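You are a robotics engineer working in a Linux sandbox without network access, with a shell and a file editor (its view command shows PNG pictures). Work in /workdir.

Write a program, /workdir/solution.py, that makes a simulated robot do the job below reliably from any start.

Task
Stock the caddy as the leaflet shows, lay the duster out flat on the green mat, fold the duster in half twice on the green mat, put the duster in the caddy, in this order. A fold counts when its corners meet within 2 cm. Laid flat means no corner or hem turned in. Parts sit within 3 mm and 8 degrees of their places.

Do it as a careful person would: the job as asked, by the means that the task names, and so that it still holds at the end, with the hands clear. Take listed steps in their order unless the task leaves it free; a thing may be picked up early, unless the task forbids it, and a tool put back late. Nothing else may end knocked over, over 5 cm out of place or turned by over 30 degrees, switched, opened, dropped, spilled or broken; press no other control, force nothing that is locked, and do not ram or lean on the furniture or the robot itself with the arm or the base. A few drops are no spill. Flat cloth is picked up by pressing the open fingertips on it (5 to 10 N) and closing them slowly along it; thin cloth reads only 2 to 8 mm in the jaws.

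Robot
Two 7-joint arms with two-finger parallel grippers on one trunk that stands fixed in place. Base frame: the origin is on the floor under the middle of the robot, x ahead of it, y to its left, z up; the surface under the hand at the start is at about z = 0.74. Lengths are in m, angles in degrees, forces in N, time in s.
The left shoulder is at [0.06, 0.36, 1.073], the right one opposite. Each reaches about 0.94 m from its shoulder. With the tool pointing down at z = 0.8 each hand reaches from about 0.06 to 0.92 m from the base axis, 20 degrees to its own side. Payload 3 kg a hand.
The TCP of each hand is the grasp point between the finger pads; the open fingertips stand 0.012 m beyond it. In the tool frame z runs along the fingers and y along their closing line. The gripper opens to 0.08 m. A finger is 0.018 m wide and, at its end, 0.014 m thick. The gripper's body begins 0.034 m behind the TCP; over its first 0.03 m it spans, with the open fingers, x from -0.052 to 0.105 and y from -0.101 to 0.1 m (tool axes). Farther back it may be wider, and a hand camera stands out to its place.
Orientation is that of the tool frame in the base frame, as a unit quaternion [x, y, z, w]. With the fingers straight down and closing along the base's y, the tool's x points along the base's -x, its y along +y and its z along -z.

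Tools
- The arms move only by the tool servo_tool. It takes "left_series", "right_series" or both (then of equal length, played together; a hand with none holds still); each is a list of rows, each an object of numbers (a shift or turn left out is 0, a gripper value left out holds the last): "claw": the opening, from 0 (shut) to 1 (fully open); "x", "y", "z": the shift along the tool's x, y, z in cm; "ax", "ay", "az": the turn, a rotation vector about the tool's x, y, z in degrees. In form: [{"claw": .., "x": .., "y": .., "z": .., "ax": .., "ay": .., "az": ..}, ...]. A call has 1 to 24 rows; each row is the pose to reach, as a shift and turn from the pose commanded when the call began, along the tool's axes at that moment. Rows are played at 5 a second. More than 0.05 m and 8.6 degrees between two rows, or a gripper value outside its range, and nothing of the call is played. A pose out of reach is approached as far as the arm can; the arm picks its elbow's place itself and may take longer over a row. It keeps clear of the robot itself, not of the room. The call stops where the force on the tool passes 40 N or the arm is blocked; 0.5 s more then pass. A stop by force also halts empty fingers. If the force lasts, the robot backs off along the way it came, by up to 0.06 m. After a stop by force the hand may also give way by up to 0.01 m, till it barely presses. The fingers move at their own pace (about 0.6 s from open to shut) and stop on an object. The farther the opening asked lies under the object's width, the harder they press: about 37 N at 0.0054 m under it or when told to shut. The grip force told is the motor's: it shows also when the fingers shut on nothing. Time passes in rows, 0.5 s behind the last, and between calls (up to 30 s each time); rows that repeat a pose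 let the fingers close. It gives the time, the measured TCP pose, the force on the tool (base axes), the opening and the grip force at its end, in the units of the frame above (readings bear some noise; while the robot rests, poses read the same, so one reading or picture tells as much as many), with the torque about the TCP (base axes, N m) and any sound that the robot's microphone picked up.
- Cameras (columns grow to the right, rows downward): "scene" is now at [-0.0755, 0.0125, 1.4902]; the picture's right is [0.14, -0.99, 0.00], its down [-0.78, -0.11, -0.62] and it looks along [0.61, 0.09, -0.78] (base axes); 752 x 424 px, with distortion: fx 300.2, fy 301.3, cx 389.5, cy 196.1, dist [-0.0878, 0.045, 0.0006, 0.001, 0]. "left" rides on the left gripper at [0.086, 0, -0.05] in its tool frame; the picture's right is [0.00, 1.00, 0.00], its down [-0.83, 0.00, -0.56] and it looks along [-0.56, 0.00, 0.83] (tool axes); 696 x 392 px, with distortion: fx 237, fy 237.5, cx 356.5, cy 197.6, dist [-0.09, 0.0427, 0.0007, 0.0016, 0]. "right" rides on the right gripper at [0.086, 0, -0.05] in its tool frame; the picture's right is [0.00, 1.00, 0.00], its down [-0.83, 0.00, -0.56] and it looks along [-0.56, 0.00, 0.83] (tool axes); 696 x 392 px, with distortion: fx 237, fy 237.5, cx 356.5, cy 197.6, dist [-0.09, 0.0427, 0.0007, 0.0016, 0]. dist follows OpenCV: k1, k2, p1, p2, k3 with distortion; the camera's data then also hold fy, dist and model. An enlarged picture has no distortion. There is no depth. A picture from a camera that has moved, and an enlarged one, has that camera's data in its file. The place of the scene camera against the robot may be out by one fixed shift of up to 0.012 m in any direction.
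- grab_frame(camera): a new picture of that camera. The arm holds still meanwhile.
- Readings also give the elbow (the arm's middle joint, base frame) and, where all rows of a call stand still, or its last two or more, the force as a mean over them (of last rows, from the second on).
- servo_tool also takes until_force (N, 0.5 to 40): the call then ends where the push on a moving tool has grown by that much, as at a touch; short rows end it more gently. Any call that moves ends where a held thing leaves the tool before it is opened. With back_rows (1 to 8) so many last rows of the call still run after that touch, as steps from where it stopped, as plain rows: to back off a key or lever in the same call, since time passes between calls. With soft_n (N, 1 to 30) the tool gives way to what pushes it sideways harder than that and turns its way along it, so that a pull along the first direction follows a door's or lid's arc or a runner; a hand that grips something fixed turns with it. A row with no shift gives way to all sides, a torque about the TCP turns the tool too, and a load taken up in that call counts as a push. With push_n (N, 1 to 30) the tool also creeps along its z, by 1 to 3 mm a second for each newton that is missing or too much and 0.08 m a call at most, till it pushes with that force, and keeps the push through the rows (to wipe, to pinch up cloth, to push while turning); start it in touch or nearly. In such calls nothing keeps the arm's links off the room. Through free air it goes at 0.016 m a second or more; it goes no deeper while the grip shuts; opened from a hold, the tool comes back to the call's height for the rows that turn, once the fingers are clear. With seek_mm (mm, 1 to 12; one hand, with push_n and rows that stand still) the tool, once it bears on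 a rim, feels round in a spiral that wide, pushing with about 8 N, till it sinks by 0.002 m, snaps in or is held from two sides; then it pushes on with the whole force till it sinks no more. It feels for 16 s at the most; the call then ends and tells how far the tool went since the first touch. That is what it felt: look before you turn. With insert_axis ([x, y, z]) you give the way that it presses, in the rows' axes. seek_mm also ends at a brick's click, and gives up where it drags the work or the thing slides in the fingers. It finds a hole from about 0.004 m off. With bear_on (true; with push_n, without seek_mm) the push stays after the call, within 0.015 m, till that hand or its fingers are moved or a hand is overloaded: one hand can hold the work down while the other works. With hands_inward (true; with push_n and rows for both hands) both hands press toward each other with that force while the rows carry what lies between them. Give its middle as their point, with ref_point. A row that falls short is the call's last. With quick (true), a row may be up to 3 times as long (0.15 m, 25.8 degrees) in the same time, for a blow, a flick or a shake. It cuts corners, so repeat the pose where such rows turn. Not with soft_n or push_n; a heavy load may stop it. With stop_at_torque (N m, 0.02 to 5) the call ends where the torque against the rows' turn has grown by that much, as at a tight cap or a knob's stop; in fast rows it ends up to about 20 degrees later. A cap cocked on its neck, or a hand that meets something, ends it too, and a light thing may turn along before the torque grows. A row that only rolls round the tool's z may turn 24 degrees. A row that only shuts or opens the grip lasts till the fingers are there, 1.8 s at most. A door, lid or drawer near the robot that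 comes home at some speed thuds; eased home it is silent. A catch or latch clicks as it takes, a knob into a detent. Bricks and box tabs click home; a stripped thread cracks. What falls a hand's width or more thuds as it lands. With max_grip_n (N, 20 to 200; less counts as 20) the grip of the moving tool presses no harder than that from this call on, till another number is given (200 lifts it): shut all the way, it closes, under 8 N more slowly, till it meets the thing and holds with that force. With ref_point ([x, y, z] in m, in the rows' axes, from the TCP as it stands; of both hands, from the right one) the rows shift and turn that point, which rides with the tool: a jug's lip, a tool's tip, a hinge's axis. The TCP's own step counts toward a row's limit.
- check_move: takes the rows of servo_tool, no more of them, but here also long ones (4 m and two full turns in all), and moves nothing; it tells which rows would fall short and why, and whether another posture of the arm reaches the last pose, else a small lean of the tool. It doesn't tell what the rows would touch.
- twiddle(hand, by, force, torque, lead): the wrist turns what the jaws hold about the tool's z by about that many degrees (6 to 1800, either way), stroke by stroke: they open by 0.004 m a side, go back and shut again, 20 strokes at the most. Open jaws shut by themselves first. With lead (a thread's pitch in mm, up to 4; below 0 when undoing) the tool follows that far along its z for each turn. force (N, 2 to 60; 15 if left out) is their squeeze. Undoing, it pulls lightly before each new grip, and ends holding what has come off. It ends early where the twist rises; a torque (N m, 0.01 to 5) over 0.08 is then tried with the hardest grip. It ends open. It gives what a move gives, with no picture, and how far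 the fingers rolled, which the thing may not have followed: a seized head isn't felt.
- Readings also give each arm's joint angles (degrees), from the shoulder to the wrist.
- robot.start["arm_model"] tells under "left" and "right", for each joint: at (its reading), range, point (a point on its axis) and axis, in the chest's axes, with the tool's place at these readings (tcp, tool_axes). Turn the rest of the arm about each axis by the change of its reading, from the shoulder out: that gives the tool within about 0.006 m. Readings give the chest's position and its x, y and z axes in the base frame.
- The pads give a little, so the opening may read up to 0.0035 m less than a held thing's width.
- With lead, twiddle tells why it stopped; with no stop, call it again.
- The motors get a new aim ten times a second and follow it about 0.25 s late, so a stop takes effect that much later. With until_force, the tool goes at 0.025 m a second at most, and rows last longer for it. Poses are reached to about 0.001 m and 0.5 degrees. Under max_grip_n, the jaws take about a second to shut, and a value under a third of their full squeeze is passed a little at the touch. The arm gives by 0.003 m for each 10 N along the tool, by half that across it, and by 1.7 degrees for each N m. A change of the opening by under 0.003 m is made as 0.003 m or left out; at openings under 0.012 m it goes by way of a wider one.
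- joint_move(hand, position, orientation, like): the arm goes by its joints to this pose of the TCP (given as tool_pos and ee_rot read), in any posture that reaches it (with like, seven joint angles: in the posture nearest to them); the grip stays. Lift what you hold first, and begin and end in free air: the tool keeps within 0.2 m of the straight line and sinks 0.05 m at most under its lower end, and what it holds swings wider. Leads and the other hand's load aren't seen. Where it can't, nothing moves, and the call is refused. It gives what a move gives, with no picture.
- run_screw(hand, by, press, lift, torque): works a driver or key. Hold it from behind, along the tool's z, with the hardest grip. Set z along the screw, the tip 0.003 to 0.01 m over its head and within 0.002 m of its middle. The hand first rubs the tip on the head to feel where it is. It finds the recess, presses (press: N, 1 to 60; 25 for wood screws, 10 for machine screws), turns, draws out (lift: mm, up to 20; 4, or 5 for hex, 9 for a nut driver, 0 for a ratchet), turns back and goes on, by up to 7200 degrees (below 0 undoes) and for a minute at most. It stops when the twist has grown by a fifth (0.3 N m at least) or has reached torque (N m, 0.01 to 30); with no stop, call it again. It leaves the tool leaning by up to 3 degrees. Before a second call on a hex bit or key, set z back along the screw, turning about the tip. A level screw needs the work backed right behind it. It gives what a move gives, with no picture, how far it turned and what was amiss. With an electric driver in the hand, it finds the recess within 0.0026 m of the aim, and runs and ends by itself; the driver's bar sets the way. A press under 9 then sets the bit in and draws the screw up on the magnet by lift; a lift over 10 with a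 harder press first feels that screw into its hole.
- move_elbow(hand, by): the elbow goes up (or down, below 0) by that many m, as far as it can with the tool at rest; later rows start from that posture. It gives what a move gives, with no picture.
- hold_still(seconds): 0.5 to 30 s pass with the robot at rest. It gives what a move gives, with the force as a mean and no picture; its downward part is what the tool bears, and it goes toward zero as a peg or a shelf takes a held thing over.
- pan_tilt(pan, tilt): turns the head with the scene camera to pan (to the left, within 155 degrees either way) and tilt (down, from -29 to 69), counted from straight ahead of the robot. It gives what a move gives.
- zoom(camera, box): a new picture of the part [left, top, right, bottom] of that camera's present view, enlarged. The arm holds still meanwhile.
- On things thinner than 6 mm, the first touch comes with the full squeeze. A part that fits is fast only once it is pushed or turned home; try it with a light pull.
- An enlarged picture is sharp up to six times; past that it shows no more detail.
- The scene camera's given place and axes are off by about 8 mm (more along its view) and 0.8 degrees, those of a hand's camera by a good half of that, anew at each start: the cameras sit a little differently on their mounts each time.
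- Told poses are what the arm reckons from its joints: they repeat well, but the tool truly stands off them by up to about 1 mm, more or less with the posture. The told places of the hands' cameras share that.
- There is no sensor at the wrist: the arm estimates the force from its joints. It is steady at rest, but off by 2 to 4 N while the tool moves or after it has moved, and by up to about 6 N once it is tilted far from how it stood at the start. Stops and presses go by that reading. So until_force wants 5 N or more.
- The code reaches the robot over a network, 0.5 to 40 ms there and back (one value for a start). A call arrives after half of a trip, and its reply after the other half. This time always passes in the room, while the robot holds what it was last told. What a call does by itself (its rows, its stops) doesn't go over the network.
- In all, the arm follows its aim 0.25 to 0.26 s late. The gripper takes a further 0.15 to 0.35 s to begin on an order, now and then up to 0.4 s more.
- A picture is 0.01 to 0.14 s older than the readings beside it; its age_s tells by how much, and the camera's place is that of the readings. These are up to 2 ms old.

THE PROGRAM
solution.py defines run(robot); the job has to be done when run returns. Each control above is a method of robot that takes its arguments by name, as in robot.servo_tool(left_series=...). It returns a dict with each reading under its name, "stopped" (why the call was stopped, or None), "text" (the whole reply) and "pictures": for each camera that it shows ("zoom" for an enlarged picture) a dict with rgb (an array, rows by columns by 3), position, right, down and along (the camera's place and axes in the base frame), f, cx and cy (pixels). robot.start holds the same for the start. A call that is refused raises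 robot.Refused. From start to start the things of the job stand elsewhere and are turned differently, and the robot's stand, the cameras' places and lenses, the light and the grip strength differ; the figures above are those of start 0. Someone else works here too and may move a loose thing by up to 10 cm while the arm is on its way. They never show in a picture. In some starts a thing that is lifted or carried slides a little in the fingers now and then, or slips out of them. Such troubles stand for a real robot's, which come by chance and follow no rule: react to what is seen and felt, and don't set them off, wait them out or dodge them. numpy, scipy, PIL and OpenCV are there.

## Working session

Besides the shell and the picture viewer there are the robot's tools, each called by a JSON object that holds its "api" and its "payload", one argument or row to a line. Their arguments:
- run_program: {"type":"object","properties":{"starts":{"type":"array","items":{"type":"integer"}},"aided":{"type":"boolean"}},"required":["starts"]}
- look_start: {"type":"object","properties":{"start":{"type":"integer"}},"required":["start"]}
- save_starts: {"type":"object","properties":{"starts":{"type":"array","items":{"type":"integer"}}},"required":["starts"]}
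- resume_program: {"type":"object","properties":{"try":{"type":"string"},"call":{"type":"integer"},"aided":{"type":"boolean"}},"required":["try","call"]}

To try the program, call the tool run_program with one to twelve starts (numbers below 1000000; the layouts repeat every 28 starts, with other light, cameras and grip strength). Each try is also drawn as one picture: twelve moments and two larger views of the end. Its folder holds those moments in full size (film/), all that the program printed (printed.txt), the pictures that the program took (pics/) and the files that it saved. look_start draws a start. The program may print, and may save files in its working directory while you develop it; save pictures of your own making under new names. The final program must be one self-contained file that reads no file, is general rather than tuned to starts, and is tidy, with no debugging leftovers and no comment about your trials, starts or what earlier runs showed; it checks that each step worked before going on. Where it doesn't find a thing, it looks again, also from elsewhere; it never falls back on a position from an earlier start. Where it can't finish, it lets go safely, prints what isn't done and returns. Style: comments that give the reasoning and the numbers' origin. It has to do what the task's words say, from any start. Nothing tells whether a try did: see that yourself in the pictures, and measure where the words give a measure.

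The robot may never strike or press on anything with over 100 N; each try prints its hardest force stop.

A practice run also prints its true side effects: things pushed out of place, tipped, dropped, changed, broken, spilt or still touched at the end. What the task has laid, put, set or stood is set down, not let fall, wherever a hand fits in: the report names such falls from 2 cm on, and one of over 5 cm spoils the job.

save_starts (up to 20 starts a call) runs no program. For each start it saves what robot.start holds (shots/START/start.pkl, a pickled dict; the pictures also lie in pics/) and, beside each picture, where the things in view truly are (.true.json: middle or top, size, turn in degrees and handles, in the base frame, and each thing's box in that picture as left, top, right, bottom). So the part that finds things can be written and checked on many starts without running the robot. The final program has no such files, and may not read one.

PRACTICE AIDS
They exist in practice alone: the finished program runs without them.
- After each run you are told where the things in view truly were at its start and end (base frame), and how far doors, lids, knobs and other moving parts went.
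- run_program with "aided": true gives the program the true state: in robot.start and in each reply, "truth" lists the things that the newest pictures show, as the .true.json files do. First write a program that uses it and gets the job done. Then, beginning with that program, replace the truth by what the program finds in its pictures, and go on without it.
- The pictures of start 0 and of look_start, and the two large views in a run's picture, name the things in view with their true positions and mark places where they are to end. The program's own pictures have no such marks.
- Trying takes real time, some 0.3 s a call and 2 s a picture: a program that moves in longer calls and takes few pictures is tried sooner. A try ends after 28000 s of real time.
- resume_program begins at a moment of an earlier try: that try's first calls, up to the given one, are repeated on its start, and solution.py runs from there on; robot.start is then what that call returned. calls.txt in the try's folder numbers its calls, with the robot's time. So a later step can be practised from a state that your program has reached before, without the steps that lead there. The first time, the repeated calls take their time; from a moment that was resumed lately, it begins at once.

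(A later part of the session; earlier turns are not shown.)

{"api": "run_program", "payload": {
  "starts": [44,49,53,42,38,40,36,28,31,41,34,30],
  "aided": true
}}

```text
start 44: the program ran to its end; ended at 710 s after 281 calls; force stops 0; side effects: none; picture: runs/081_start44/film.png
truly, at the start (base frame, m): graphite tube middle [0.346, 0.481, 0.767], turned 111.0 degrees; brass slide middle [0.659, 0.489, 0.77], turned -13.0 degrees; fret oil bottle middle [0.282, 0.37, 0.777], turned -8.0 degrees; string wax stick middle [0.622, 0.355, 0.774], turned -87.0 degrees; guitar polish bottle middle [0.496, 0.467, 0.785], turned 104.0 degrees; soundhole humidifier middle [0.663, 0.384, 0.777], turned 89.0 degrees; duster middle [0.686, -0.015, 0.756], its own corners [[0.617, 0.05, 0.742], [0.591, -0.024, 0.748], [0.78, -0.017, 0.741], [0.713, 0.071, 0.746]], 30% lying open; green mat top [0.437, 0.017, 0.742], turned 90.0 degrees; caddy top [0.422, 0.323, 0.746], turned 90.0 degrees; caddy middle [0.447, 0.323, 0.755], turned -90.0 degrees; burnt valve middle [0.585, -0.322, 0.829], turned -90.0 degrees; thumb nut middle [0.585, -0.36, 0.886], turned -90.0 degrees; retainer bar middle [0.585, -0.36, 0.874], turned -90.0 degrees; burnt valve middle [0.585, -0.398, 0.829], turned -90.0 degrees; pole piece middle [0.547, 0.644, 0.76], turned -90.0 degrees; amplifier chassis middle [0.62, -0.36, 0.815], turned -90.0 degrees
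truly, at the end (base frame, m): graphite tube middle [0.346, 0.481, 0.767], turned 111.0 degrees; brass slide middle [0.659, 0.489, 0.77], turned -13.0 degrees; fret oil bottle middle [0.282, 0.37, 0.777], turned -8.0 degrees; string wax stick middle [0.622, 0.355, 0.774], turned -87.0 degrees; guitar polish bottle middle [0.496, 0.467, 0.785], turned 104.0 degrees; soundhole humidifier middle [0.663, 0.384, 0.777], turned 89.0 degrees; duster middle [0.427, 0.024, 0.744], its own corners [[0.333, 0.176, 0.743], [0.571, 0.11, 0.752], [0.519, -0.121, 0.76], [0.293, -0.051, 0.743]], 94% lying open; green mat top [0.437, 0.017, 0.742], turned 90.0 degrees; caddy top [0.422, 0.323, 0.746], turned 90.0 degrees; black coil middle [0.389, 0.968, 0.746], turned -90.0 degrees; small pickup ring middle [0.487, -0.85, 0.757], turned 0.0 degrees; bar magnet middle [0.524, 0.936, 0.758], turned -90.0 degrees; maple spacer middle [0.579, 0.818, 0.758], turned -90.0 degrees; parts board middle [0.567, -0.85, 0.749], turned -90.0 degrees; base plate middle [0.589, 0.936, 0.762], turned -90.0 degrees; pole piece middle [0.547, 0.743, 0.76], turned -90.0 degrees
stocking failed: skipped
Not done: the duster isn't folded and put away, because time cap.

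start 49: the program ran to its end; ended at 847 s after 357 calls; force stops 1, the hardest at 40 N; side effects: none; picture: runs/081_start49/film.png
truly, at the start (base frame, m): graphite tube middle [0.583, 0.461, 0.767], turned -41.0 degrees; brass slide middle [0.358, 0.474, 0.77], turned 109.0 degrees; fret oil bottle middle [0.439, 0.465, 0.777], turned -105.0 degrees; string wax stick middle [0.29, 0.417, 0.774], turned 95.0 degrees; guitar polish bottle middle [0.3, 0.497, 0.785], turned -55.0 degrees; soundhole humidifier middle [0.625, 0.501, 0.777], turned 28.0 degrees; duster middle [0.706, -0.032, 0.754], its own corners [[0.644, -0.019, 0.741], [0.621, -0.082, 0.75], [0.787, 0.004, 0.741], [0.707, 0.07, 0.742]], 33% lying open; green mat top [0.437, 0.017, 0.742], turned 90.0 degrees; caddy top [0.422, 0.323, 0.746], turned 90.0 degrees; caddy middle [0.447, 0.323, 0.755], turned -90.0 degrees; burnt valve middle [0.585, -0.322, 0.829], turned -90.0 degrees; thumb nut middle [0.585, -0.36, 0.886], turned -90.0 degrees; retainer bar middle [0.585, -0.36, 0.874], turned -90.0 degrees; pole piece middle [0.547, 0.644, 0.76], turned -90.0 degrees; pickup cover middle [0.417, 0.668, 0.751], turned -90.0 degrees; leaflet middle [0.791, 0.31, 0.873], turned -90.0 degrees
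truly, at the end (base frame, m): graphite tube middle [0.583, 0.461, 0.767], turned -41.0 degrees; brass slide middle [0.358, 0.474, 0.77], turned 109.0 degrees; fret oil bottle middle [0.439, 0.465, 0.777], turned -105.0 degrees; string wax stick middle [0.29, 0.417, 0.774], turned 95.0 degrees; guitar polish bottle middle [0.3, 0.497, 0.785], turned -55.0 degrees; soundhole humidifier middle [0.625, 0.501, 0.777], turned 28.0 degrees; duster middle [0.39, 0.352, 0.752], its own corners [[0.466, 0.335, 0.747], [0.441, 0.322, 0.759], [0.423, 0.264, 0.747], [0.447, 0.294, 0.747]], 28% lying open; green mat top [0.437, 0.017, 0.742], turned 90.0 degrees; caddy top [0.422, 0.323, 0.746], turned 90.0 degrees; black coil middle [0.389, 0.968, 0.746], turned -90.0 degrees; small pickup ring middle [0.487, -0.85, 0.757], turned 0.0 degrees; cream coil middle [0.445, 0.968, 0.746], turned -90.0 degrees; bar magnet middle [0.524, 0.936, 0.758], turned -90.0 degrees; parts board middle [0.567, -0.85, 0.749], turned -90.0 degrees; maple spacer middle [0.579, 0.818, 0.758], turned -90.0 degrees; base plate middle [0.589, 0.936, 0.762], turned -90.0 degrees
stocking failed: skipped

start 53: the program ran to its end; ended at 968 s after 553 calls; force stops 1, the hardest at 41 N; side effects: none; picture: runs/081_start53/film.png
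truly, at the start (base frame, m): graphite tube middle [0.387, 0.483, 0.767], turned -80.0 degrees; brass slide middle [0.332, 0.478, 0.77], turned 40.0 degrees; fret oil bottle middle [0.544, 0.475, 0.777], turned -146.0 degrees; string wax stick middle [0.611, 0.428, 0.774], turned 25.0 degrees; guitar polish bottle middle [0.636, 0.369, 0.785], turned -26.0 degrees; soundhole humidifier middle [0.6, 0.495, 0.777], turned 33.0 degrees; duster middle [0.719, -0.046, 0.755], its own corners [[0.638, -0.018, 0.741], [0.631, -0.098, 0.749], [0.791, -0.014, 0.742], [0.722, 0.047, 0.743]], 30% lying open; green mat top [0.437, 0.017, 0.742], turned 90.0 degrees; caddy top [0.422, 0.323, 0.746], turned 90.0 degrees; caddy middle [0.447, 0.323, 0.755], turned -90.0 degrees; leaflet middle [0.78, 0.299, 0.873], turned -91.0 degrees; pole piece middle [0.547, 0.644, 0.76], turned -90.0 degrees; pole piece middle [0.597, 0.644, 0.76], turned -90.0 degrees; pole piece middle [0.547, 0.677, 0.76], turned -90.0 degrees; pickup cover middle [0.417, 0.668, 0.751], turned -90.0 degrees; burnt valve middle [0.585, -0.322, 0.829], turned -90.0 degrees
truly, at the end (base frame, m): graphite tube middle [0.462, 0.294, 0.754], turned -174.0 degrees; brass slide middle [0.543, 0.26, 0.776], turned -116.0 degrees; fret oil bottle middle [0.545, 0.36, 0.783], turned -57.0 degrees; string wax stick middle [0.545, 0.325, 0.78], turned -94.0 degrees; guitar polish bottle middle [0.546, 0.401, 0.791], turned -12.0 degrees; soundhole humidifier middle [0.544, 0.294, 0.783], turned 180.0 degrees; duster middle [0.719, -0.046, 0.755], its own corners [[0.638, -0.018, 0.741], [0.631, -0.098, 0.749], [0.791, -0.014, 0.742], [0.722, 0.047, 0.743]], 30% lying open; green mat top [0.437, 0.017, 0.742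], turned 90.0 degrees; caddy top [0.42, 0.32, 0.746], turned 89.0 degrees; small pickup ring middle [0.487, -0.85, 0.757], turned 0.0 degrees; bar magnet middle [0.524, 0.936, 0.758], turned -90.0 degrees; parts board middle [0.567, -0.85, 0.749], turned -90.0 degrees; maple spacer middle [0.579, 0.818, 0.758], turned -90.0 degrees; base plate middle [0.589, 0.936, 0.762], turned -90.0 degrees; pickup parts board middle [0.567, 0.818, 0.747], turned -90.0 degrees; pickup cover middle [0.417, 0.668, 0.751], turned -90.0 degrees
stocking failed: time cap

start 42: the program ran to its end; ended at 910 s after 342 calls; force stops 0; side effects: none; picture: runs/081_start42/film.png
truly, at the start (base frame, m): graphite tube middle [0.66, 0.592, 0.767], turned -173.0 degrees; brass slide middle [0.458, 0.623, 0.77], turned -165.0 degrees; fret oil bottle middle [0.521, 0.616, 0.777], turned 9.0 degrees; string wax stick middle [0.66, 0.635, 0.774], turned -116.0 degrees; guitar polish bottle middle [0.664, 0.446, 0.785], turned -166.0 degrees; soundhole humidifier middle [0.707, 0.603, 0.777], turned 29.0 degrees; duster middle [0.775, 0.093, 0.754], its own corners [[0.725, 0.155, 0.741], [0.673, 0.104, 0.752], [0.881, 0.059, 0.741], [0.804, 0.184, 0.742]], 36% lying open; green mat top [0.487, 0.167, 0.742], turned 90.0 degrees; caddy top [0.472, 0.473, 0.746], turned 90.0 degrees; caddy middle [0.497, 0.473, 0.755], turned -90.0 degrees; thumb nut middle [0.635, -0.21, 0.886], turned -90.0 degrees; burnt valve middle [0.635, -0.172, 0.829], turned -90.0 degrees; retainer bar middle [0.635, -0.21, 0.874], turned -90.0 degrees; pole piece middle [0.597, 0.794, 0.76], turned -90.0 degrees; pickup cover middle [0.467, 0.818, 0.751], turned -90.0 degrees;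 leaflet middle [0.841, 0.46, 0.873], turned -90.0 degrees
truly, at the end (base frame, m): graphite tube middle [0.66, 0.592, 0.767], turned -173.0 degrees; brass slide middle [0.458, 0.623, 0.77], turned -165.0 degrees; fret oil bottle middle [0.521, 0.616, 0.777], turned 9.0 degrees; string wax stick middle [0.66, 0.635, 0.774], turned -116.0 degrees; guitar polish bottle middle [0.664, 0.446, 0.785], turned -166.0 degrees; soundhole humidifier middle [0.707, 0.603, 0.777], turned 29.0 degrees; duster middle [0.533, 0.169, 0.744], its own corners [[0.395, 0.278, 0.746], [0.421, 0.034, 0.745], [0.674, 0.06, 0.741], [0.635, 0.3, 0.743]], 95% lying open; green mat top [0.487, 0.167, 0.742], turned 90.0 degrees; caddy top [0.472, 0.473, 0.746], turned 90.0 degrees; pickup cover middle [0.467, 0.818, 0.751], turned -90.0 degrees; small pickup ring middle [0.537, -0.7, 0.757], turned 0.0 degrees; maple spacer middle [0.629, 0.968, 0.758], turned -90.0 degrees; pickup parts board middle [0.617, 0.968, 0.747], turned -90.0 degrees; maple spacer middle [0.663, 0.968, 0.758], turned -90.0 degrees; parts board middle [0.617, -0.7, 0.749], turned -90.0 degrees; base plate middle [0.639, 1.086, 0.762], turned -90.0 degrees
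stocking failed: skipped
Not done: the duster isn't folded and put away, because time cap.

start 38: the program ran to its end; ended at 738 s after 322 calls; force stops 2, the hardest at 40 N; side effects: none; picture: runs/081_start38/film.png
truly, at the start (base frame, m): graphite tube middle [0.618, 0.466, 0.767], turned -114.0 degrees; brass slide middle [0.364, 0.457, 0.77], turned 11.0 degrees; fret oil bottle middle [0.457, 0.462, 0.777], turned -93.0 degrees; string wax stick middle [0.633, 0.352, 0.774], turned 14.0 degrees; guitar polish bottle middle [0.302, 0.506, 0.785], turned -168.0 degrees; soundhole humidifier middle [0.649, 0.514, 0.777], turned 153.0 degrees; duster middle [0.734, -0.03, 0.753], its own corners [[0.704, 0.029, 0.741], [0.636, -0.014, 0.742], [0.817, -0.059, 0.744], [0.785, 0.049, 0.742]], 34% lying open; green mat top [0.437, 0.017, 0.742], turned 90.0 degrees; caddy top [0.422, 0.323, 0.746], turned 90.0 degrees; caddy middle [0.447, 0.323, 0.755], turned -90.0 degrees; pole piece middle [0.547, 0.644, 0.76], turned -90.0 degrees; pickup cover middle [0.417, 0.668, 0.751], turned -90.0 degrees; pole piece middle [0.597, 0.644, 0.76], turned -90.0 degrees; pole piece middle [0.547, 0.677, 0.76], turned -90.0 degrees; burnt valve middle [0.585, -0.322, 0.829], turned -90.0 degrees; thumb nut middle [0.585, -0.36, 0.886], turned -90.0 degrees
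truly, at the end (base frame, m): graphite tube middle [0.618, 0.466, 0.767], turned -114.0 degrees; brass slide middle [0.364, 0.457, 0.77], turned 11.0 degrees; fret oil bottle middle [0.457, 0.462, 0.777], turned -93.0 degrees; string wax stick middle [0.633, 0.352, 0.774], turned 14.0 degrees; guitar polish bottle middle [0.302, 0.506, 0.785], turned -168.0 degrees; soundhole humidifier middle [0.649, 0.514, 0.777], turned 153.0 degrees; duster middle [0.428, 0.311, 0.756], its own corners [[0.34, 0.302, 0.75], [0.37, 0.381, 0.746], [0.381, 0.241, 0.747], [0.462, 0.206, 0.77]], 31% lying open; green mat top [0.437, 0.017, 0.742], turned 90.0 degrees; caddy top [0.422, 0.323, 0.746], turned 90.0 degrees; small pickup ring middle [0.487, -0.85, 0.757], turned 0.0 degrees; bar magnet middle [0.524, 0.936, 0.758], turned -90.0 degrees; parts board middle [0.567, -0.85, 0.749], turned -90.0 degrees; maple spacer middle [0.579, 0.818, 0.758], turned -90.0 degrees; base plate middle [0.589, 0.936, 0.762], turned -90.0 degrees; pole piece middle [0.547, 0.743, 0.76], turned -90.0 degrees; pickup parts board middle [0.567, 0.818, 0.747], turned -90.0 degrees
stocking failed: skipped

start 40: the program ran to its end; ended at 824 s after 361 calls; force stops 2, the hardest at 40 N; side effects: none; picture: runs/081_start40/film.png
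truly, at the start (base frame, m): graphite tube middle [0.382, 0.463, 0.767], turned -84.0 degrees; brass slide middle [0.292, 0.418, 0.77], turned -107.0 degrees; fret oil bottle middle [0.605, 0.471, 0.777], turned -103.0 degrees; string wax stick middle [0.301, 0.496, 0.774], turned -53.0 degrees; guitar polish bottle middle [0.624, 0.351, 0.785], turned 0.0 degrees; soundhole humidifier middle [0.518, 0.475, 0.777], turned -34.0 degrees; duster middle [0.724, -0.028, 0.756], its own corners [[0.668, 0.055, 0.741], [0.635, -0.015, 0.758], [0.813, -0.08, 0.741], [0.763, 0.043, 0.741]], 28% lying open; green mat top [0.437, 0.017, 0.742], turned 90.0 degrees; caddy top [0.422, 0.323, 0.746], turned 90.0 degrees; burnt valve middle [0.585, -0.322, 0.829], turned -90.0 degrees; thumb nut middle [0.585, -0.36, 0.886], turned -90.0 degrees; caddy middle [0.447, 0.323, 0.755], turned -90.0 degrees; retainer bar middle [0.585, -0.36, 0.874], turned -90.0 degrees; burnt valve middle [0.585, -0.398, 0.829], turned -90.0 degrees; amplifier chassis middle [0.62, -0.36, 0.815], turned -90.0 degrees; pickup cover middle [0.417, 0.668, 0.751], turned -90.0 degrees
truly, at the end (base frame, m): graphite tube middle [0.382, 0.463, 0.767], turned -84.0 degrees; brass slide middle [0.292, 0.418, 0.77], turned -107.0 degrees; fret oil bottle middle [0.605, 0.471, 0.777], turned -103.0 degrees; string wax stick middle [0.301, 0.496, 0.774], turned -53.0 degrees; guitar polish bottle middle [0.624, 0.351, 0.785], turned 0.0 degrees; soundhole humidifier middle [0.518, 0.475, 0.777], turned -34.0 degrees; duster middle [0.425, 0.316, 0.76], its own corners [[0.416, 0.229, 0.749], [0.417, 0.268, 0.75], [0.338, 0.313, 0.747], [0.466, 0.226, 0.747]], 26% lying open; green mat top [0.437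, 0.017, 0.742], turned 90.0 degrees; caddy top [0.422, 0.323, 0.746], turned 90.0 degrees; small pickup ring middle [0.487, -0.85, 0.757], turned 0.0 degrees; parts board middle [0.567, -0.85, 0.749], turned -90.0 degrees; maple spacer middle [0.579, 0.818, 0.758], turned -90.0 degrees; base plate middle [0.589, 0.936, 0.762], turned -90.0 degrees; pickup parts board middle [0.567, 0.818, 0.747], turned -90.0 degrees; pickup cover middle [0.417, 0.668, 0.751], turned -90.0 degrees; maple spacer middle [0.613, 0.818, 0.758], turned -90.0 degrees
stocking failed: skipped

start 36: the program ran to its end; ended at 848 s after 362 calls; force stops 0; side effects: none; picture: runs/081_start36/film.png
truly, at the start (base frame, m): graphite tube middle [0.351, 0.453, 0.767], turned 12.0 degrees; brass slide middle [0.376, 0.491, 0.77], turned -85.0 degrees; fret oil bottle middle [0.456, 0.49, 0.777], turned -96.0 degrees; string wax stick middle [0.606, 0.347, 0.774], turned 132.0 degrees; guitar polish bottle middle [0.315, 0.508, 0.785], turned 4.0 degrees; soundhole humidifier middle [0.547, 0.494, 0.777], turned 149.0 degrees; duster middle [0.753, -0.038, 0.756], its own corners [[0.696, 0.028, 0.741], [0.669, -0.048, 0.744], [0.854, -0.053, 0.741], [0.805, 0.043, 0.748]], 29% lying open; green mat top [0.437, 0.017, 0.742], turned 90.0 degrees; caddy top [0.422, 0.323, 0.746], turned 90.0 degrees; pickup cover middle [0.417, 0.668, 0.751], turned -90.0 degrees; pole piece middle [0.547, 0.644, 0.76], turned -90.0 degrees; caddy middle [0.447, 0.323, 0.755], turned -90.0 degrees; pole piece middle [0.547, 0.677, 0.76], turned -90.0 degrees; pole piece middle [0.597, 0.644, 0.76], turned -90.0 degrees; pole piece middle [0.547, 0.71, 0.76], turned -90.0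 degrees; pole piece middle [0.597, 0.677, 0.76], turned -90.0 degrees
truly, at the end (base frame, m): graphite tube middle [0.351, 0.453, 0.767], turned 12.0 degrees; brass slide middle [0.376, 0.491, 0.77], turned -85.0 degrees; fret oil bottle middle [0.456, 0.49, 0.777], turned -96.0 degrees; string wax stick middle [0.606, 0.347, 0.774], turned 132.0 degrees; guitar polish bottle middle [0.315, 0.508, 0.785], turned 4.0 degrees; soundhole humidifier middle [0.547, 0.494, 0.777], turned 149.0 degrees; duster middle [0.393, 0.325, 0.759], its own corners [[0.421, 0.355, 0.747], [0.408, 0.296, 0.746], [0.411, 0.272, 0.747], [0.495, 0.286, 0.746]], 29% lying open; green mat top [0.437, 0.017, 0.742], turned 90.0 degrees; caddy top [0.422, 0.325, 0.746], turned 89.0 degrees; black coil middle [0.389, 0.968, 0.746], turned -90.0 degrees; small pickup ring middle [0.487, -0.85, 0.757], turned 0.0 degrees; bar magnet middle [0.524, 0.936, 0.758], turned -90.0 degrees; maple spacer middle [0.579, 0.818, 0.758], turned -90.0 degrees; base plate middle [0.589, 0.936, 0.762], turned -90.0 degrees; parts board middle [0.567, -0.85, 0.749], turned -90.0 degrees; pole piece middle [0.547, 0.743, 0.76], turned -90.0 degrees
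stocking failed: skipped

start 28: the program ran to its end; ended at 851 s after 347 calls; force stops 1, the hardest at 40 N; side effects: none; picture: runs/081_start28/film.png
truly, at the start (base frame, m): graphite tube middle [0.495, 0.455, 0.767], turned -4.0 degrees; brass slide middle [0.367, 0.49, 0.77], turned 4.0 degrees; fret oil bottle middle [0.646, 0.491, 0.777], turned -171.0 degrees; string wax stick middle [0.29, 0.421, 0.774], turned -73.0 degrees; guitar polish bottle middle [0.616, 0.416, 0.785], turned 46.0 degrees; soundhole humidifier middle [0.541, 0.492, 0.777], turned 73.0 degrees; duster middle [0.69, -0.06, 0.756], its own corners [[0.599, -0.012, 0.75], [0.599, -0.071, 0.744], [0.789, -0.057, 0.741], [0.726, 0.032, 0.745]], 31% lying open; green mat top [0.437, 0.017, 0.742], turned 90.0 degrees; caddy top [0.422, 0.323, 0.746], turned 90.0 degrees; pole piece middle [0.547, 0.644, 0.76], turned -90.0 degrees; caddy middle [0.447, 0.323, 0.755], turned -90.0 degrees; pole piece middle [0.597, 0.644, 0.76], turned -90.0 degrees; pickup cover middle [0.417, 0.668, 0.751], turned -90.0 degrees; pole piece middle [0.547, 0.677, 0.76], turned -90.0 degrees; pole piece middle [0.597, 0.677, 0.76], turned -90.0 degrees; burnt valve middle [0.585, -0.322, 0.829], turned -90.0 degrees
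truly, at the end (base frame, m): graphite tube middle [0.495, 0.455, 0.767], turned -4.0 degrees; brass slide middle [0.367, 0.49, 0.77], turned 4.0 degrees; fret oil bottle middle [0.646, 0.491, 0.777], turned -171.0 degrees; string wax stick middle [0.29, 0.421, 0.774], turned -73.0 degrees; guitar polish bottle middle [0.616, 0.416, 0.785], turned 46.0 degrees; soundhole humidifier middle [0.541, 0.492, 0.777], turned 73.0 degrees; duster middle [0.442, 0.026, 0.744], its own corners [[0.589, 0.132, 0.744], [0.337, 0.161, 0.753], [0.299, -0.08, 0.746], [0.535, -0.115, 0.743]], 94% lying open; green mat top [0.437, 0.017, 0.742], turned 90.0 degrees; caddy top [0.422, 0.323, 0.746], turned 90.0 degrees; small pickup ring middle [0.487, -0.85, 0.757], turned 0.0 degrees; bar magnet middle [0.524, 0.936, 0.758], turned -90.0 degrees; parts board middle [0.567, -0.85, 0.749], turned -90.0 degrees; maple spacer middle [0.579, 0.818, 0.758], turned -90.0 degrees; base plate middle [0.589, 0.936, 0.762], turned -90.0 degrees; pickup parts board middle [0.567, 0.818, 0.747], turned -90.0 degrees; pickup cover middle [0.417, 0.668, 0.751], turned -90.0 degrees
stocking failed: skipped
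Not done: the duster isn't folded and put away, because time cap.

start 31: the program ran to its end; ended at 904 s after 386 calls; force stops 1, the hardest at 40 N; side effects: none; picture: runs/081_start31/film.png
truly, at the start (base frame, m): graphite tube middle [0.574, 0.564, 0.767], turned 92.0 degrees; brass slide middle [0.293, 0.61, 0.77], turned -137.0 degrees; fret oil bottle middle [0.657, 0.544, 0.777], turned 169.0 degrees; string wax stick middle [0.637, 0.613, 0.774], turned -113.0 degrees; guitar polish bottle middle [0.628, 0.478, 0.785], turned -66.0 degrees; soundhole humidifier middle [0.492, 0.576, 0.777], turned 9.0 degrees; duster middle [0.708, 0.075, 0.754], its own corners [[0.655, 0.1, 0.741], [0.63, 0.028, 0.741], [0.818, 0.053, 0.741], [0.767, 0.169, 0.743]], 32% lying open; green mat top [0.437, 0.117, 0.742], turned 90.0 degrees; caddy top [0.422, 0.423, 0.746], turned 90.0 degrees; caddy middle [0.447, 0.423, 0.755], turned -90.0 degrees; thumb nut middle [0.585, -0.26, 0.886], turned -90.0 degrees; burnt valve middle [0.585, -0.222, 0.829], turned -90.0 degrees; retainer bar middle [0.585, -0.26, 0.874], turned -90.0 degrees; burnt valve middle [0.585, -0.298, 0.829], turned -90.0 degrees; pickup cover middle [0.417, 0.768, 0.751], turned -90.0 degrees
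truly, at the end (base frame, m): graphite tube middle [0.574, 0.564, 0.767], turned 92.0 degrees; brass slide middle [0.293, 0.61, 0.77], turned -137.0 degrees; fret oil bottle middle [0.657, 0.544, 0.777], turned 169.0 degrees; string wax stick middle [0.637, 0.613, 0.774], turned -113.0 degrees; guitar polish bottle middle [0.628, 0.478, 0.785], turned -66.0 degrees; soundhole humidifier middle [0.492, 0.576, 0.777], turned 9.0 degrees; duster middle [0.416, 0.451, 0.754], its own corners [[0.36, 0.411, 0.749], [0.344, 0.407, 0.75], [0.342, 0.409, 0.752], [0.39, 0.371, 0.756]], 24% lying open; green mat top [0.437, 0.117, 0.742], turned 90.0 degrees; caddy top [0.422, 0.423, 0.746], turned 90.0 degrees; pickup cover middle [0.417, 0.768, 0.751], turned -90.0 degrees; pole piece middle [0.547, 0.843, 0.76], turned -90.0 degrees; small pickup ring middle [0.487, -0.75, 0.757], turned 0.0 degrees; pole piece middle [0.547, 0.81, 0.76], turned -90.0 degrees; bar magnet middle [0.524, 1.036, 0.758], turned -90.0 degrees; maple spacer middle [0.579, 0.918, 0.758], turned -90.0 degrees; pole piece middle [0.547, 0.777, 0.76], turned -90.0 degrees
stocking failed: skipped

start 41: the program ran to its end; ended at 990 s after 542 calls; force stops 0; side effects: none; picture: runs/081_start41/film.png
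truly, at the start (base frame, m): graphite tube middle [0.62, 0.398, 0.767], turned -151.0 degrees; brass slide middle [0.282, 0.498, 0.77], turned -144.0 degrees; fret oil bottle middle [0.491, 0.566, 0.777], turned 38.0 degrees; string wax stick middle [0.618, 0.486, 0.774], turned 5.0 degrees; guitar polish bottle middle [0.328, 0.604, 0.785], turned -71.0 degrees; soundhole humidifier middle [0.392, 0.582, 0.777], turned -158.0 degrees; duster middle [0.726, 0.054, 0.756], its own corners [[0.634, 0.076, 0.741], [0.658, 0.003, 0.742], [0.827, 0.077, 0.741], [0.729, 0.144, 0.749]], 28% lying open; green mat top [0.437, 0.117, 0.742], turned 90.0 degrees; caddy top [0.422, 0.423, 0.746], turned 90.0 degrees; burnt valve middle [0.585, -0.222, 0.829], turned -90.0 degrees; thumb nut middle [0.585, -0.26, 0.886], turned -90.0 degrees; retainer bar middle [0.585, -0.26, 0.874], turned -90.0 degrees; caddy middle [0.447, 0.423, 0.755], turned -90.0 degrees; burnt valve middle [0.585, -0.298, 0.829], turned -90.0 degrees; pickup cover middle [0.417, 0.768, 0.751], turned -90.0 degrees; amplifier chassis middle [0.62, -0.26, 0.815], turned -90.0 degrees
truly, at the end (base frame, m): graphite tube middle [0.65, 0.268, 0.748], turned 116.0 degrees; brass slide middle [0.559, 0.359, 0.776], turned -158.0 degrees; fret oil bottle middle [0.558, 0.459, 0.783], turned 44.0 degrees; string wax stick middle [0.559, 0.425, 0.78], turned 53.0 degrees; guitar polish bottle middle [0.558, 0.5, 0.791], turned -101.0 degrees; soundhole humidifier middle [0.559, 0.393, 0.783], turned -178.0 degrees; duster middle [0.726, 0.054, 0.756], its own corners [[0.634, 0.076, 0.741], [0.658, 0.003, 0.742], [0.827, 0.077, 0.741], [0.729, 0.144, 0.749]], 28% lying open; green mat top [0.437,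 0.117, 0.742], turned 90.0 degrees; caddy top [0.434, 0.416, 0.746], turned 91.0 degrees; pickup cover middle [0.417, 0.768, 0.751], turned -90.0 degrees; small pickup ring middle [0.487, -0.75, 0.757], turned 0.0 degrees; maple spacer middle [0.579, 0.918, 0.758], turned -90.0 degrees; pickup parts board middle [0.567, 0.918, 0.747], turned -90.0 degrees; pole piece middle [0.547, 0.744, 0.76], turned -90.0 degrees; maple spacer middle [0.613, 0.918, 0.758], turned -90.0 degrees; pole piece middle [0.597, 0.777, 0.76], turned -90.0 degrees
stocking failed: time cap

start 34: the program ran to its end; ended at 827 s after 323 calls; force stops 1, the hardest at 40 N; side effects: none; picture: runs/081_start34/film.png
truly, at the start (base frame, m): graphite tube middle [0.62, 0.376, 0.767], turned -152.0 degrees; brass slide middle [0.356, 0.464, 0.77], turned -155.0 degrees; fret oil bottle middle [0.656, 0.5, 0.777], turned -155.0 degrees; string wax stick middle [0.614, 0.291, 0.774], turned 169.0 degrees; guitar polish bottle middle [0.421, 0.477, 0.785], turned 12.0 degrees; soundhole humidifier middle [0.654, 0.447, 0.777], turned 18.0 degrees; duster middle [0.758, -0.008, 0.756], its own corners [[0.698, 0.046, 0.741], [0.677, -0.02, 0.748], [0.875, -0.083, 0.741], [0.773, 0.089, 0.744]], 32% lying open; green mat top [0.437, 0.017, 0.742], turned 90.0 degrees; caddy top [0.422, 0.323, 0.746], turned 90.0 degrees; pole piece middle [0.547, 0.644, 0.76], turned -90.0 degrees; pickup cover middle [0.417, 0.668, 0.751], turned -90.0 degrees; pole piece middle [0.547, 0.677, 0.76], turned -90.0 degrees; pole piece middle [0.597, 0.644, 0.76], turned -90.0 degrees; caddy middle [0.447, 0.323, 0.755], turned -90.0 degrees; pole piece middle [0.597, 0.677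, 0.76], turned -90.0 degrees; pole piece middle [0.547, 0.71, 0.76], turned -90.0 degrees
truly, at the end (base frame, m): graphite tube middle [0.62, 0.376, 0.767], turned -152.0 degrees; brass slide middle [0.356, 0.464, 0.77], turned -155.0 degrees; fret oil bottle middle [0.656, 0.5, 0.777], turned -155.0 degrees; string wax stick middle [0.614, 0.291, 0.774], turned 169.0 degrees; guitar polish bottle middle [0.421, 0.477, 0.785], turned 12.0 degrees; soundhole humidifier middle [0.654, 0.447, 0.777], turned 18.0 degrees; duster middle [0.46, 0.035, 0.745], its own corners [[0.567, -0.106, 0.761], [0.6, 0.119, 0.752], [0.354, 0.184, 0.746], [0.336, -0.06, 0.743]], 92% lying open; green mat top [0.437, 0.017, 0.742], turned 90.0 degrees; caddy top [0.422, 0.323, 0.746], turned 90.0 degrees; small pickup ring middle [0.487, -0.85, 0.757], turned 0.0 degrees; bar magnet middle [0.524, 0.936, 0.758], turned -90.0 degrees; parts board middle [0.567, -0.85, 0.749], turned -90.0 degrees; maple spacer middle [0.579, 0.818, 0.758], turned -90.0 degrees; base plate middle [0.589, 0.936, 0.762], turned -90.0 degrees; pole piece middle [0.547, 0.743, 0.76], turned -90.0 degrees; pickup parts board middle [0.567, 0.818, 0.747], turned -90.0 degrees
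stocking failed: skipped
Not done: the duster isn't folded and put away, because time cap.

start 30: the program ran to its end; ended at 528 s after 294 calls; force stops 0; side effects: none; picture: runs/081_start30/film.png
truly, at the start (base frame, m): graphite tube middle [0.292, 0.54, 0.767], turned -44.0 degrees; brass slide middle [0.341, 0.575, 0.77], turned 46.0 degrees; fret oil bottle middle [0.555, 0.57, 0.777], turned -100.0 degrees; string wax stick middle [0.615, 0.42, 0.774], turned 86.0 degrees; guitar polish bottle middle [0.491, 0.599, 0.785], turned -91.0 degrees; soundhole humidifier middle [0.656, 0.535, 0.777], turned -101.0 degrees; duster middle [0.748, 0.074, 0.76], its own corners [[0.673, 0.127, 0.741], [0.677, 0.07, 0.744], [0.845, 0.007, 0.741], [0.813, 0.14, 0.743]], 29% lying open; green mat top [0.437, 0.117, 0.742], turned 90.0 degrees; caddy top [0.422, 0.423, 0.746], turned 90.0 degrees; caddy middle [0.447, 0.423, 0.755], turned -90.0 degrees; burnt valve middle [0.585, -0.222, 0.829], turned -90.0 degrees; thumb nut middle [0.585, -0.26, 0.886], turned -90.0 degrees; retainer bar middle [0.585, -0.26, 0.874], turned -90.0 degrees; pickup cover middle [0.417, 0.768, 0.751], turned -90.0 degrees; pole piece middle [0.547, 0.744, 0.76], turned -90.0 degrees; pole piece middle [0.547, 0.777, 0.76], turned -90.0 degrees
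truly, at the end (base frame, m): graphite tube middle [0.547, 0.331, 0.773], turned 1.0 degrees; brass slide middle [0.547, 0.364, 0.776], turned -80.0 degrees; fret oil bottle middle [0.547, 0.463, 0.783], turned -130.0 degrees; string wax stick middle [0.547, 0.429, 0.78], turned 176.0 degrees; guitar polish bottle middle [0.547, 0.504, 0.791], turned 54.0 degrees; soundhole humidifier middle [0.547, 0.398, 0.783], turned 1.0 degrees; duster middle [0.748, 0.074, 0.76], its own corners [[0.673, 0.127, 0.741], [0.677, 0.07, 0.744], [0.845, 0.007, 0.741], [0.813, 0.14, 0.743]], 29% lying open; green mat top [0.437, 0.117, 0.742], turned 90.0 degrees; caddy top [0.422, 0.423, 0.746], turned 90.0 degrees; pickup cover middle [0.417, 0.768, 0.751], turned -90.0 degrees; small pickup ring middle [0.487, -0.75, 0.757], turned 0.0 degrees; maple spacer middle [0.579, 0.918, 0.758], turned -90.0 degrees; pickup parts board middle [0.567, 0.918, 0.747], turned -90.0 degrees; maple spacer middle [0.613, 0.918, 0.758], turned -90.0 degrees; parts board middle [0.567, -0.75, 0.749], turned -90.0 degrees
```

```bash
cd /workdir; for d in runs/081_start*; do echo "== $d $(grep -c 'LOOK area' $d/log.txt) looks"; grep "RESULT\|^FLAT" $d/log.txt | cut -c1-140 | sed 's/RESULT //'; done
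```

```text
== runs/081_start28 15 looks
FLAT 324
== runs/081_start30 0 looks
== runs/081_start31 22 looks
FLAT 224
fold2 gap 36 (29) (0,0,z6) (0,-1,z8) (-7,-7,z9) (-1,21,z31) area 0.269 [133, 132, 128, 127] [1, 12, 1, 2]
  skim gap 10 (10) (0,0,z6) (0,-1,z8) (-7,-7,z9) (-6,-7,z11) area 0.270 [133, 130, 128, 128] [2, 9, 1, 2]
  press[0.012, 0] gap 10 (10) (0,0,z6) (-1,-1,z8) (-7,-7,z8) (-6,-7,z11) area 0.270 [133, 131, 128, 128] [2, 9, 1, 2]
TRIAL 1 0.034 4 turn 15
stow gap 12 (12) (0,0,z4) (-6,5,z7) (-10,5,z8) (-9,5,z10) area 0.232 [135, 113, 125, 107] [3, 6, 1, 3]
TRIAL 1 -0.03 0 turn -1
stow gap 72 (72) (0,0,z11) (-61,-20,z8) (-69,4,z3) (-71,5,z6) area 0.206 [152, 97, 118, 96] [8, 6, 2, 4]
TRIAL 2 0.034 4 turn -1
stow gap 57 (57) (0,0,z15) (-32,19,z8) (-45,34,z14) (-45,32,z17) area 0.224 [117, 127, 138, 113] [13, 19, 12, 17]
TRIAL 1 0.034 1.5 turn -2
stow gap 76 (76) (0,0,z15) (-56,42,z6) (-59,42,z8) (-61,45,z10) area 0.231 [96, 119, 155, 123] [10, 15, 12, 16]
TRIAL 2 0.034 1.5 turn 8
stow gap 55 (54) (0,0,z15) (-30,28,z6) (-44,29,z3) (-47,27,z3) area 0.228 [118, 121, 143, 114] [12, 20, 11, 13]
TRIAL 0 0.034 4 turn 1
stow gap 40 (39) (0,0,z16) (-15,8,z7) (-33,8,z5) (-38,9,z6) area 0.241 [128, 119, 140, 115] [13, 13, 9, 11]
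TRAY (1, 0.034, 4)
stow gap 62 (61) (0,0,z16) (-36,33,z9) (-51,27,z10) (-54,29,z11) area 0.259 [129, 124, 147, 118] [18, 19, 3, 15]
  skim gap 61 (61) (0,0,z16) (-36,33,z9) (-51,27,z10) (-53,28,z12) area 0.261 [132, 125, 145, 118] [18, 19, 3, 13]
== runs/081_start34 13 looks
== runs/081_start36 20 looks
FLAT 204
fold2 gap 32 (25) (0,0,z2) (-1,-6,z3) (-7,10,z3) (-4,18,z24) area 0.268 [134, 128, 127, 130] [7, 1, 2, 1]
  skim gap 22 (18) (0,0,z2) (-1,-7,z3) (-7,9,z3) (-5,8,z18) area 0.268 [133, 128, 127, 129] [7, 1, 1, 0]
  press[0.012, 0] gap 22 (18) (0,0,z2) (-1,-7,z3) (-8,9,z3) (-7,9,z16) area 0.269 [134, 128, 127, 130] [7, 1, 2, 1]
TRIAL 2 0.034 4 turn 12
stow gap 27 (25) (0,0,z2) (9,-3,z3) (4,14,z7) (9,21,z15) area 0.260 [134, 123, 125, 131] [6, 7, 7, 2]
TRIAL 1 0.034 4 turn 0
stow gap 20 (15) (0,0,z3) (-2,1,z3) (-3,14,z6) (0,15,z17) area 0.243 [129, 122, 125, 113] [1, 4, 2, 1]
TRIAL 1 -0.03 0 turn 1
stow gap 61 (60) (0,0,z2) (1,-16,z3) (37,-28,z3) (-18,-6,z12) area 0.222 [128, 142, 153, 74] [1, 20, 11, 15]
TRIAL 2 0.034 1.5 turn 4
stow gap 144 (143) (0,0,z3) (7,-38,z2) (11,-91,z2) (-48,37,z24) area 0.208 [137, 63, 106, 171] [15, 11, 4, 2]
TRIAL 1 0.034 1.5 turn 17
stow gap 160 (160) (0,0,z3) (2,-81,z3) (-24,-106,z11) (-50,51,z18) area 0.235 [112, 32, 159, 172] [3, 8, 11, 3]
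TRIAL 0 0.034 4 turn 3
stow gap 99 (99) (0,0,z9) (27,-14,z3) (-10,-50,z3) (34,38,z3) area 0.251 [135, 196, 123, 103] [12, 18, 35, 12]
TRAY (2, 0.034, 4)
stow gap 101 (101) (0,0,z6) (38,-45,z7) (-60,-63,z6) (-20,12,z7) area 0.318 [153, 147, 99, 190] [15, 16, 13, 16]
  skim gap 101 (101) (0,0,z6) (38,-45,z7) (-60,-63,z6) (-20,12,z7) area 0.312 [160, 154, 91, 180] [11, 20, 12, 14]
== runs/081_start38 19 looks
FLAT 162
fold2 gap 23 (9) (0,0,z3) (-4,1,z8) (-5,3,z16) (-2,8,z25) area 0.270 [134, 130, 130, 128] [5, 7, 1, 2]
  skim gap 17 (6) (0,0,z3) (-4,1,z8) (-5,3,z16) (-4,3,z20) area 0.269 [134, 128, 130, 128] [5, 7, 1, 3]
  press[0.012, 0] gap 14 (6) (0,0,z4) (-4,1,z7) (-6,2,z13) (-4,3,z17) area 0.271 [134, 129, 130, 128] [3, 6, 1, 2]
TRIAL 1 0.034 1.5 turn 8
stow gap 20 (10) (0,0,z3) (-1,-6,z4) (-8,-6,z13) (-7,-6,z21) area 0.265 [139, 126, 129, 122] [2, 12, 2, 2]
TRIAL 2 0.034 1.5 turn -2
stow gap 25 (13) (0,0,z4) (3,-8,z7) (11,-7,z19) (7,-8,z27) area 0.266 [131, 127, 127, 132] [4, 3, 2, 2]
TRIAL 1 0.034 4 turn -1
stow gap 29 (29) (0,0,z4) (0,-4,z11) (15,-2,z20) (-3,20,z20) area 0.259 [137, 120, 122, 131] [8, 3, 2, 4]
TRIAL 2 0.034 4 turn -5
stow gap 36 (33) (0,0,z5) (12,-8,z11) (23,-11,z12) (4,15,z26) area 0.257 [131, 127, 118, 139] [14, 4, 8, 5]
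TRIAL 1 -0.03 0 turn -6
stow gap 32 (31) (0,0,z5) (12,-13,z7) (22,-22,z12) (-5,-8,z8) area 0.213 [72, 109, 163, 143] [3, 11, 7, 26]
TRIAL 0 0.034 4 turn -4
stow gap 103 (103) (0,0,z3) (-12,-41,z2) (5,-103,z4) (-40,-74,z3) area 0.241 [129, 160, 119, 107] [2, 24, 20, 22]
TRAY (1, 0.034, 4)
stow gap 199 (197) (0,0,z6) (-75,-117,z7) (-31,-194,z30) (-71,-44,z10) area 0.348 [170, 211, 161, 152] [18, 34, 15, 43]
  skim gap 199 (197) (0,0,z6) (-75,-117,z7) (-31,-194,z30) (-71,-44,z10) area 0.344 [179, 208, 158, 138] [20, 36, 14, 40]
== runs/081_start40 20 looks
FLAT 203
fold2 gap 21 (11) (0,0,z4) (-1,1,z4) (-3,5,z12) (-3,10,z22) area 0.268 [135, 130, 127, 126] [6, 3, 1, 1]
  skim gap 17 (9) (0,0,z4) (-1,1,z4) (-4,5,z12) (-5,8,z18) area 0.268 [136, 130, 126, 126] [5, 4, 1, 0]
  press[0.012, 0] gap 14 (8) (0,0,z3) (-1,1,z4) (-5,5,z10) (-5,7,z15) area 0.269 [136, 130, 127, 126] [4, 4, 1, 0]
TRIAL 1 0.034 1.5 turn 10
stow gap 15 (11) (0,0,z4) (2,-9,z3) (1,-10,z8) (-2,-11,z14) area 0.262 [136, 124, 125, 126] [2, 5, 2, 1]
TRIAL 2 0.034 1.5 turn 0
stow gap 17 (13) (0,0,z5) (6,-12,z4) (3,-11,z10) (-4,-4,z16) area 0.268 [140, 123, 124, 136] [6, 9, 9, 4]
TRIAL 1 0.034 4 turn 0
stow gap 29 (29) (0,0,z6) (0,-6,z9) (-2,11,z11) (-9,20,z16) area 0.274 [140, 125, 122, 141] [14, 1, 2, 0]
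TRIAL 2 0.034 4 turn -3
stow gap 24 (23) (0,0,z11) (11,-7,z8) (17,-4,z13) (11,15,z15) area 0.255 [141, 118, 121, 135] [8, 11, 11, 9]
TRIAL 1 -0.03 0 turn 0
stow gap 49 (49) (0,0,z7) (10,-8,z6) (46,-17,z5) (5,-15,z11) area 0.210 [85, 88, 148, 178] [11, 9, 11, 36]
TRIAL 0 0.034 4 turn -5
stow gap 90 (90) (0,0,z3) (-16,-11,z4) (13,-11,z7) (-65,32,z3) area 0.227 [137, 137, 146, 80] [9, 25, 6, 20]
TRAY (1, 0.034, 4)
stow gap 154 (154) (0,0,z10) (-24,-30,z9) (13,-63,z7) (-35,83,z7) area 0.268 [83, 167, 125, 176] [21, 19, 26, 19]
  skim gap 154 (154) (0,0,z10) (-24,-30,z9) (13,-63,z7) (-35,83,z7) area 0.271 [82, 167, 126, 179] [21, 17, 27, 18]
== runs/081_start41 0 looks
== runs/081_start42 15 looks
== runs/081_start44 11 looks
== runs/081_start49 20 looks
FLAT 186
fold2 gap 24 (18) (0,0,z3) (0,0,z4) (0,-6,z4) (-1,11,z21) area 0.273 [131, 131, 130, 132] [2, 6, 1, 2]
  skim gap 16 (8) (0,0,z3) (0,0,z4) (0,-5,z4) (-2,3,z18) area 0.273 [131, 130, 130, 132] [2, 6, 1, 2]
  press[0.012, 0] gap 14 (9) (0,0,z3) (0,0,z3) (-4,-7,z3) (0,1,z14) area 0.272 [132, 132, 130, 129] [1, 10, 1, 2]
TRIAL 1 -0.03 0 turn 11
TRIAL 1 0.034 1.5 turn 11
stow gap 16 (10) (0,0,z3) (1,-4,z3) (1,-8,z3) (7,0,z16) area 0.260 [129, 127, 129, 125] [2, 1, 1, 1]
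TRIAL 2 0.034 1.5 turn 0
stow gap 18 (11) (0,0,z3) (0,-5,z2) (-1,-7,z3) (-1,3,z17) area 0.263 [134, 124, 126, 131] [5, 8, 2, 3]
TRIAL 1 0.034 4 turn 0
stow gap 32 (30) (0,0,z3) (0,-1,z3) (3,-2,z3) (5,27,z15) area 0.262 [131, 124, 124, 133] [6, 2, 1, 1]
TRIAL 2 0.034 4 turn 2
stow gap 39 (37) (0,0,z3) (-1,-1,z3) (16,-10,z3) (2,24,z16) area 0.269 [130, 122, 128, 144] [14, 1, 6, 3]
TRIAL 0 0.034 4 turn 2
stow gap 40 (40) (0,0,z3) (-15,-22,z7) (1,-39,z3) (3,-19,z21) area 0.272 [130, 126, 131, 143] [12, 9, 6, 8]
TRAY (2, 0.034, 4)
stow gap 82 (82) (0,0,z7) (28,-21,z7) (73,-36,z7) (60,-12,z19) area 0.292 [129, 140, 133, 155] [13, 19, 18, 21]
  skim gap 83 (83) (0,0,z7) (30,-22,z7) (72,-39,z7) (58,-15,z19) area 0.307 [140, 152, 126, 153] [12, 20, 19, 18]
== runs/081_start53 0 looks
```

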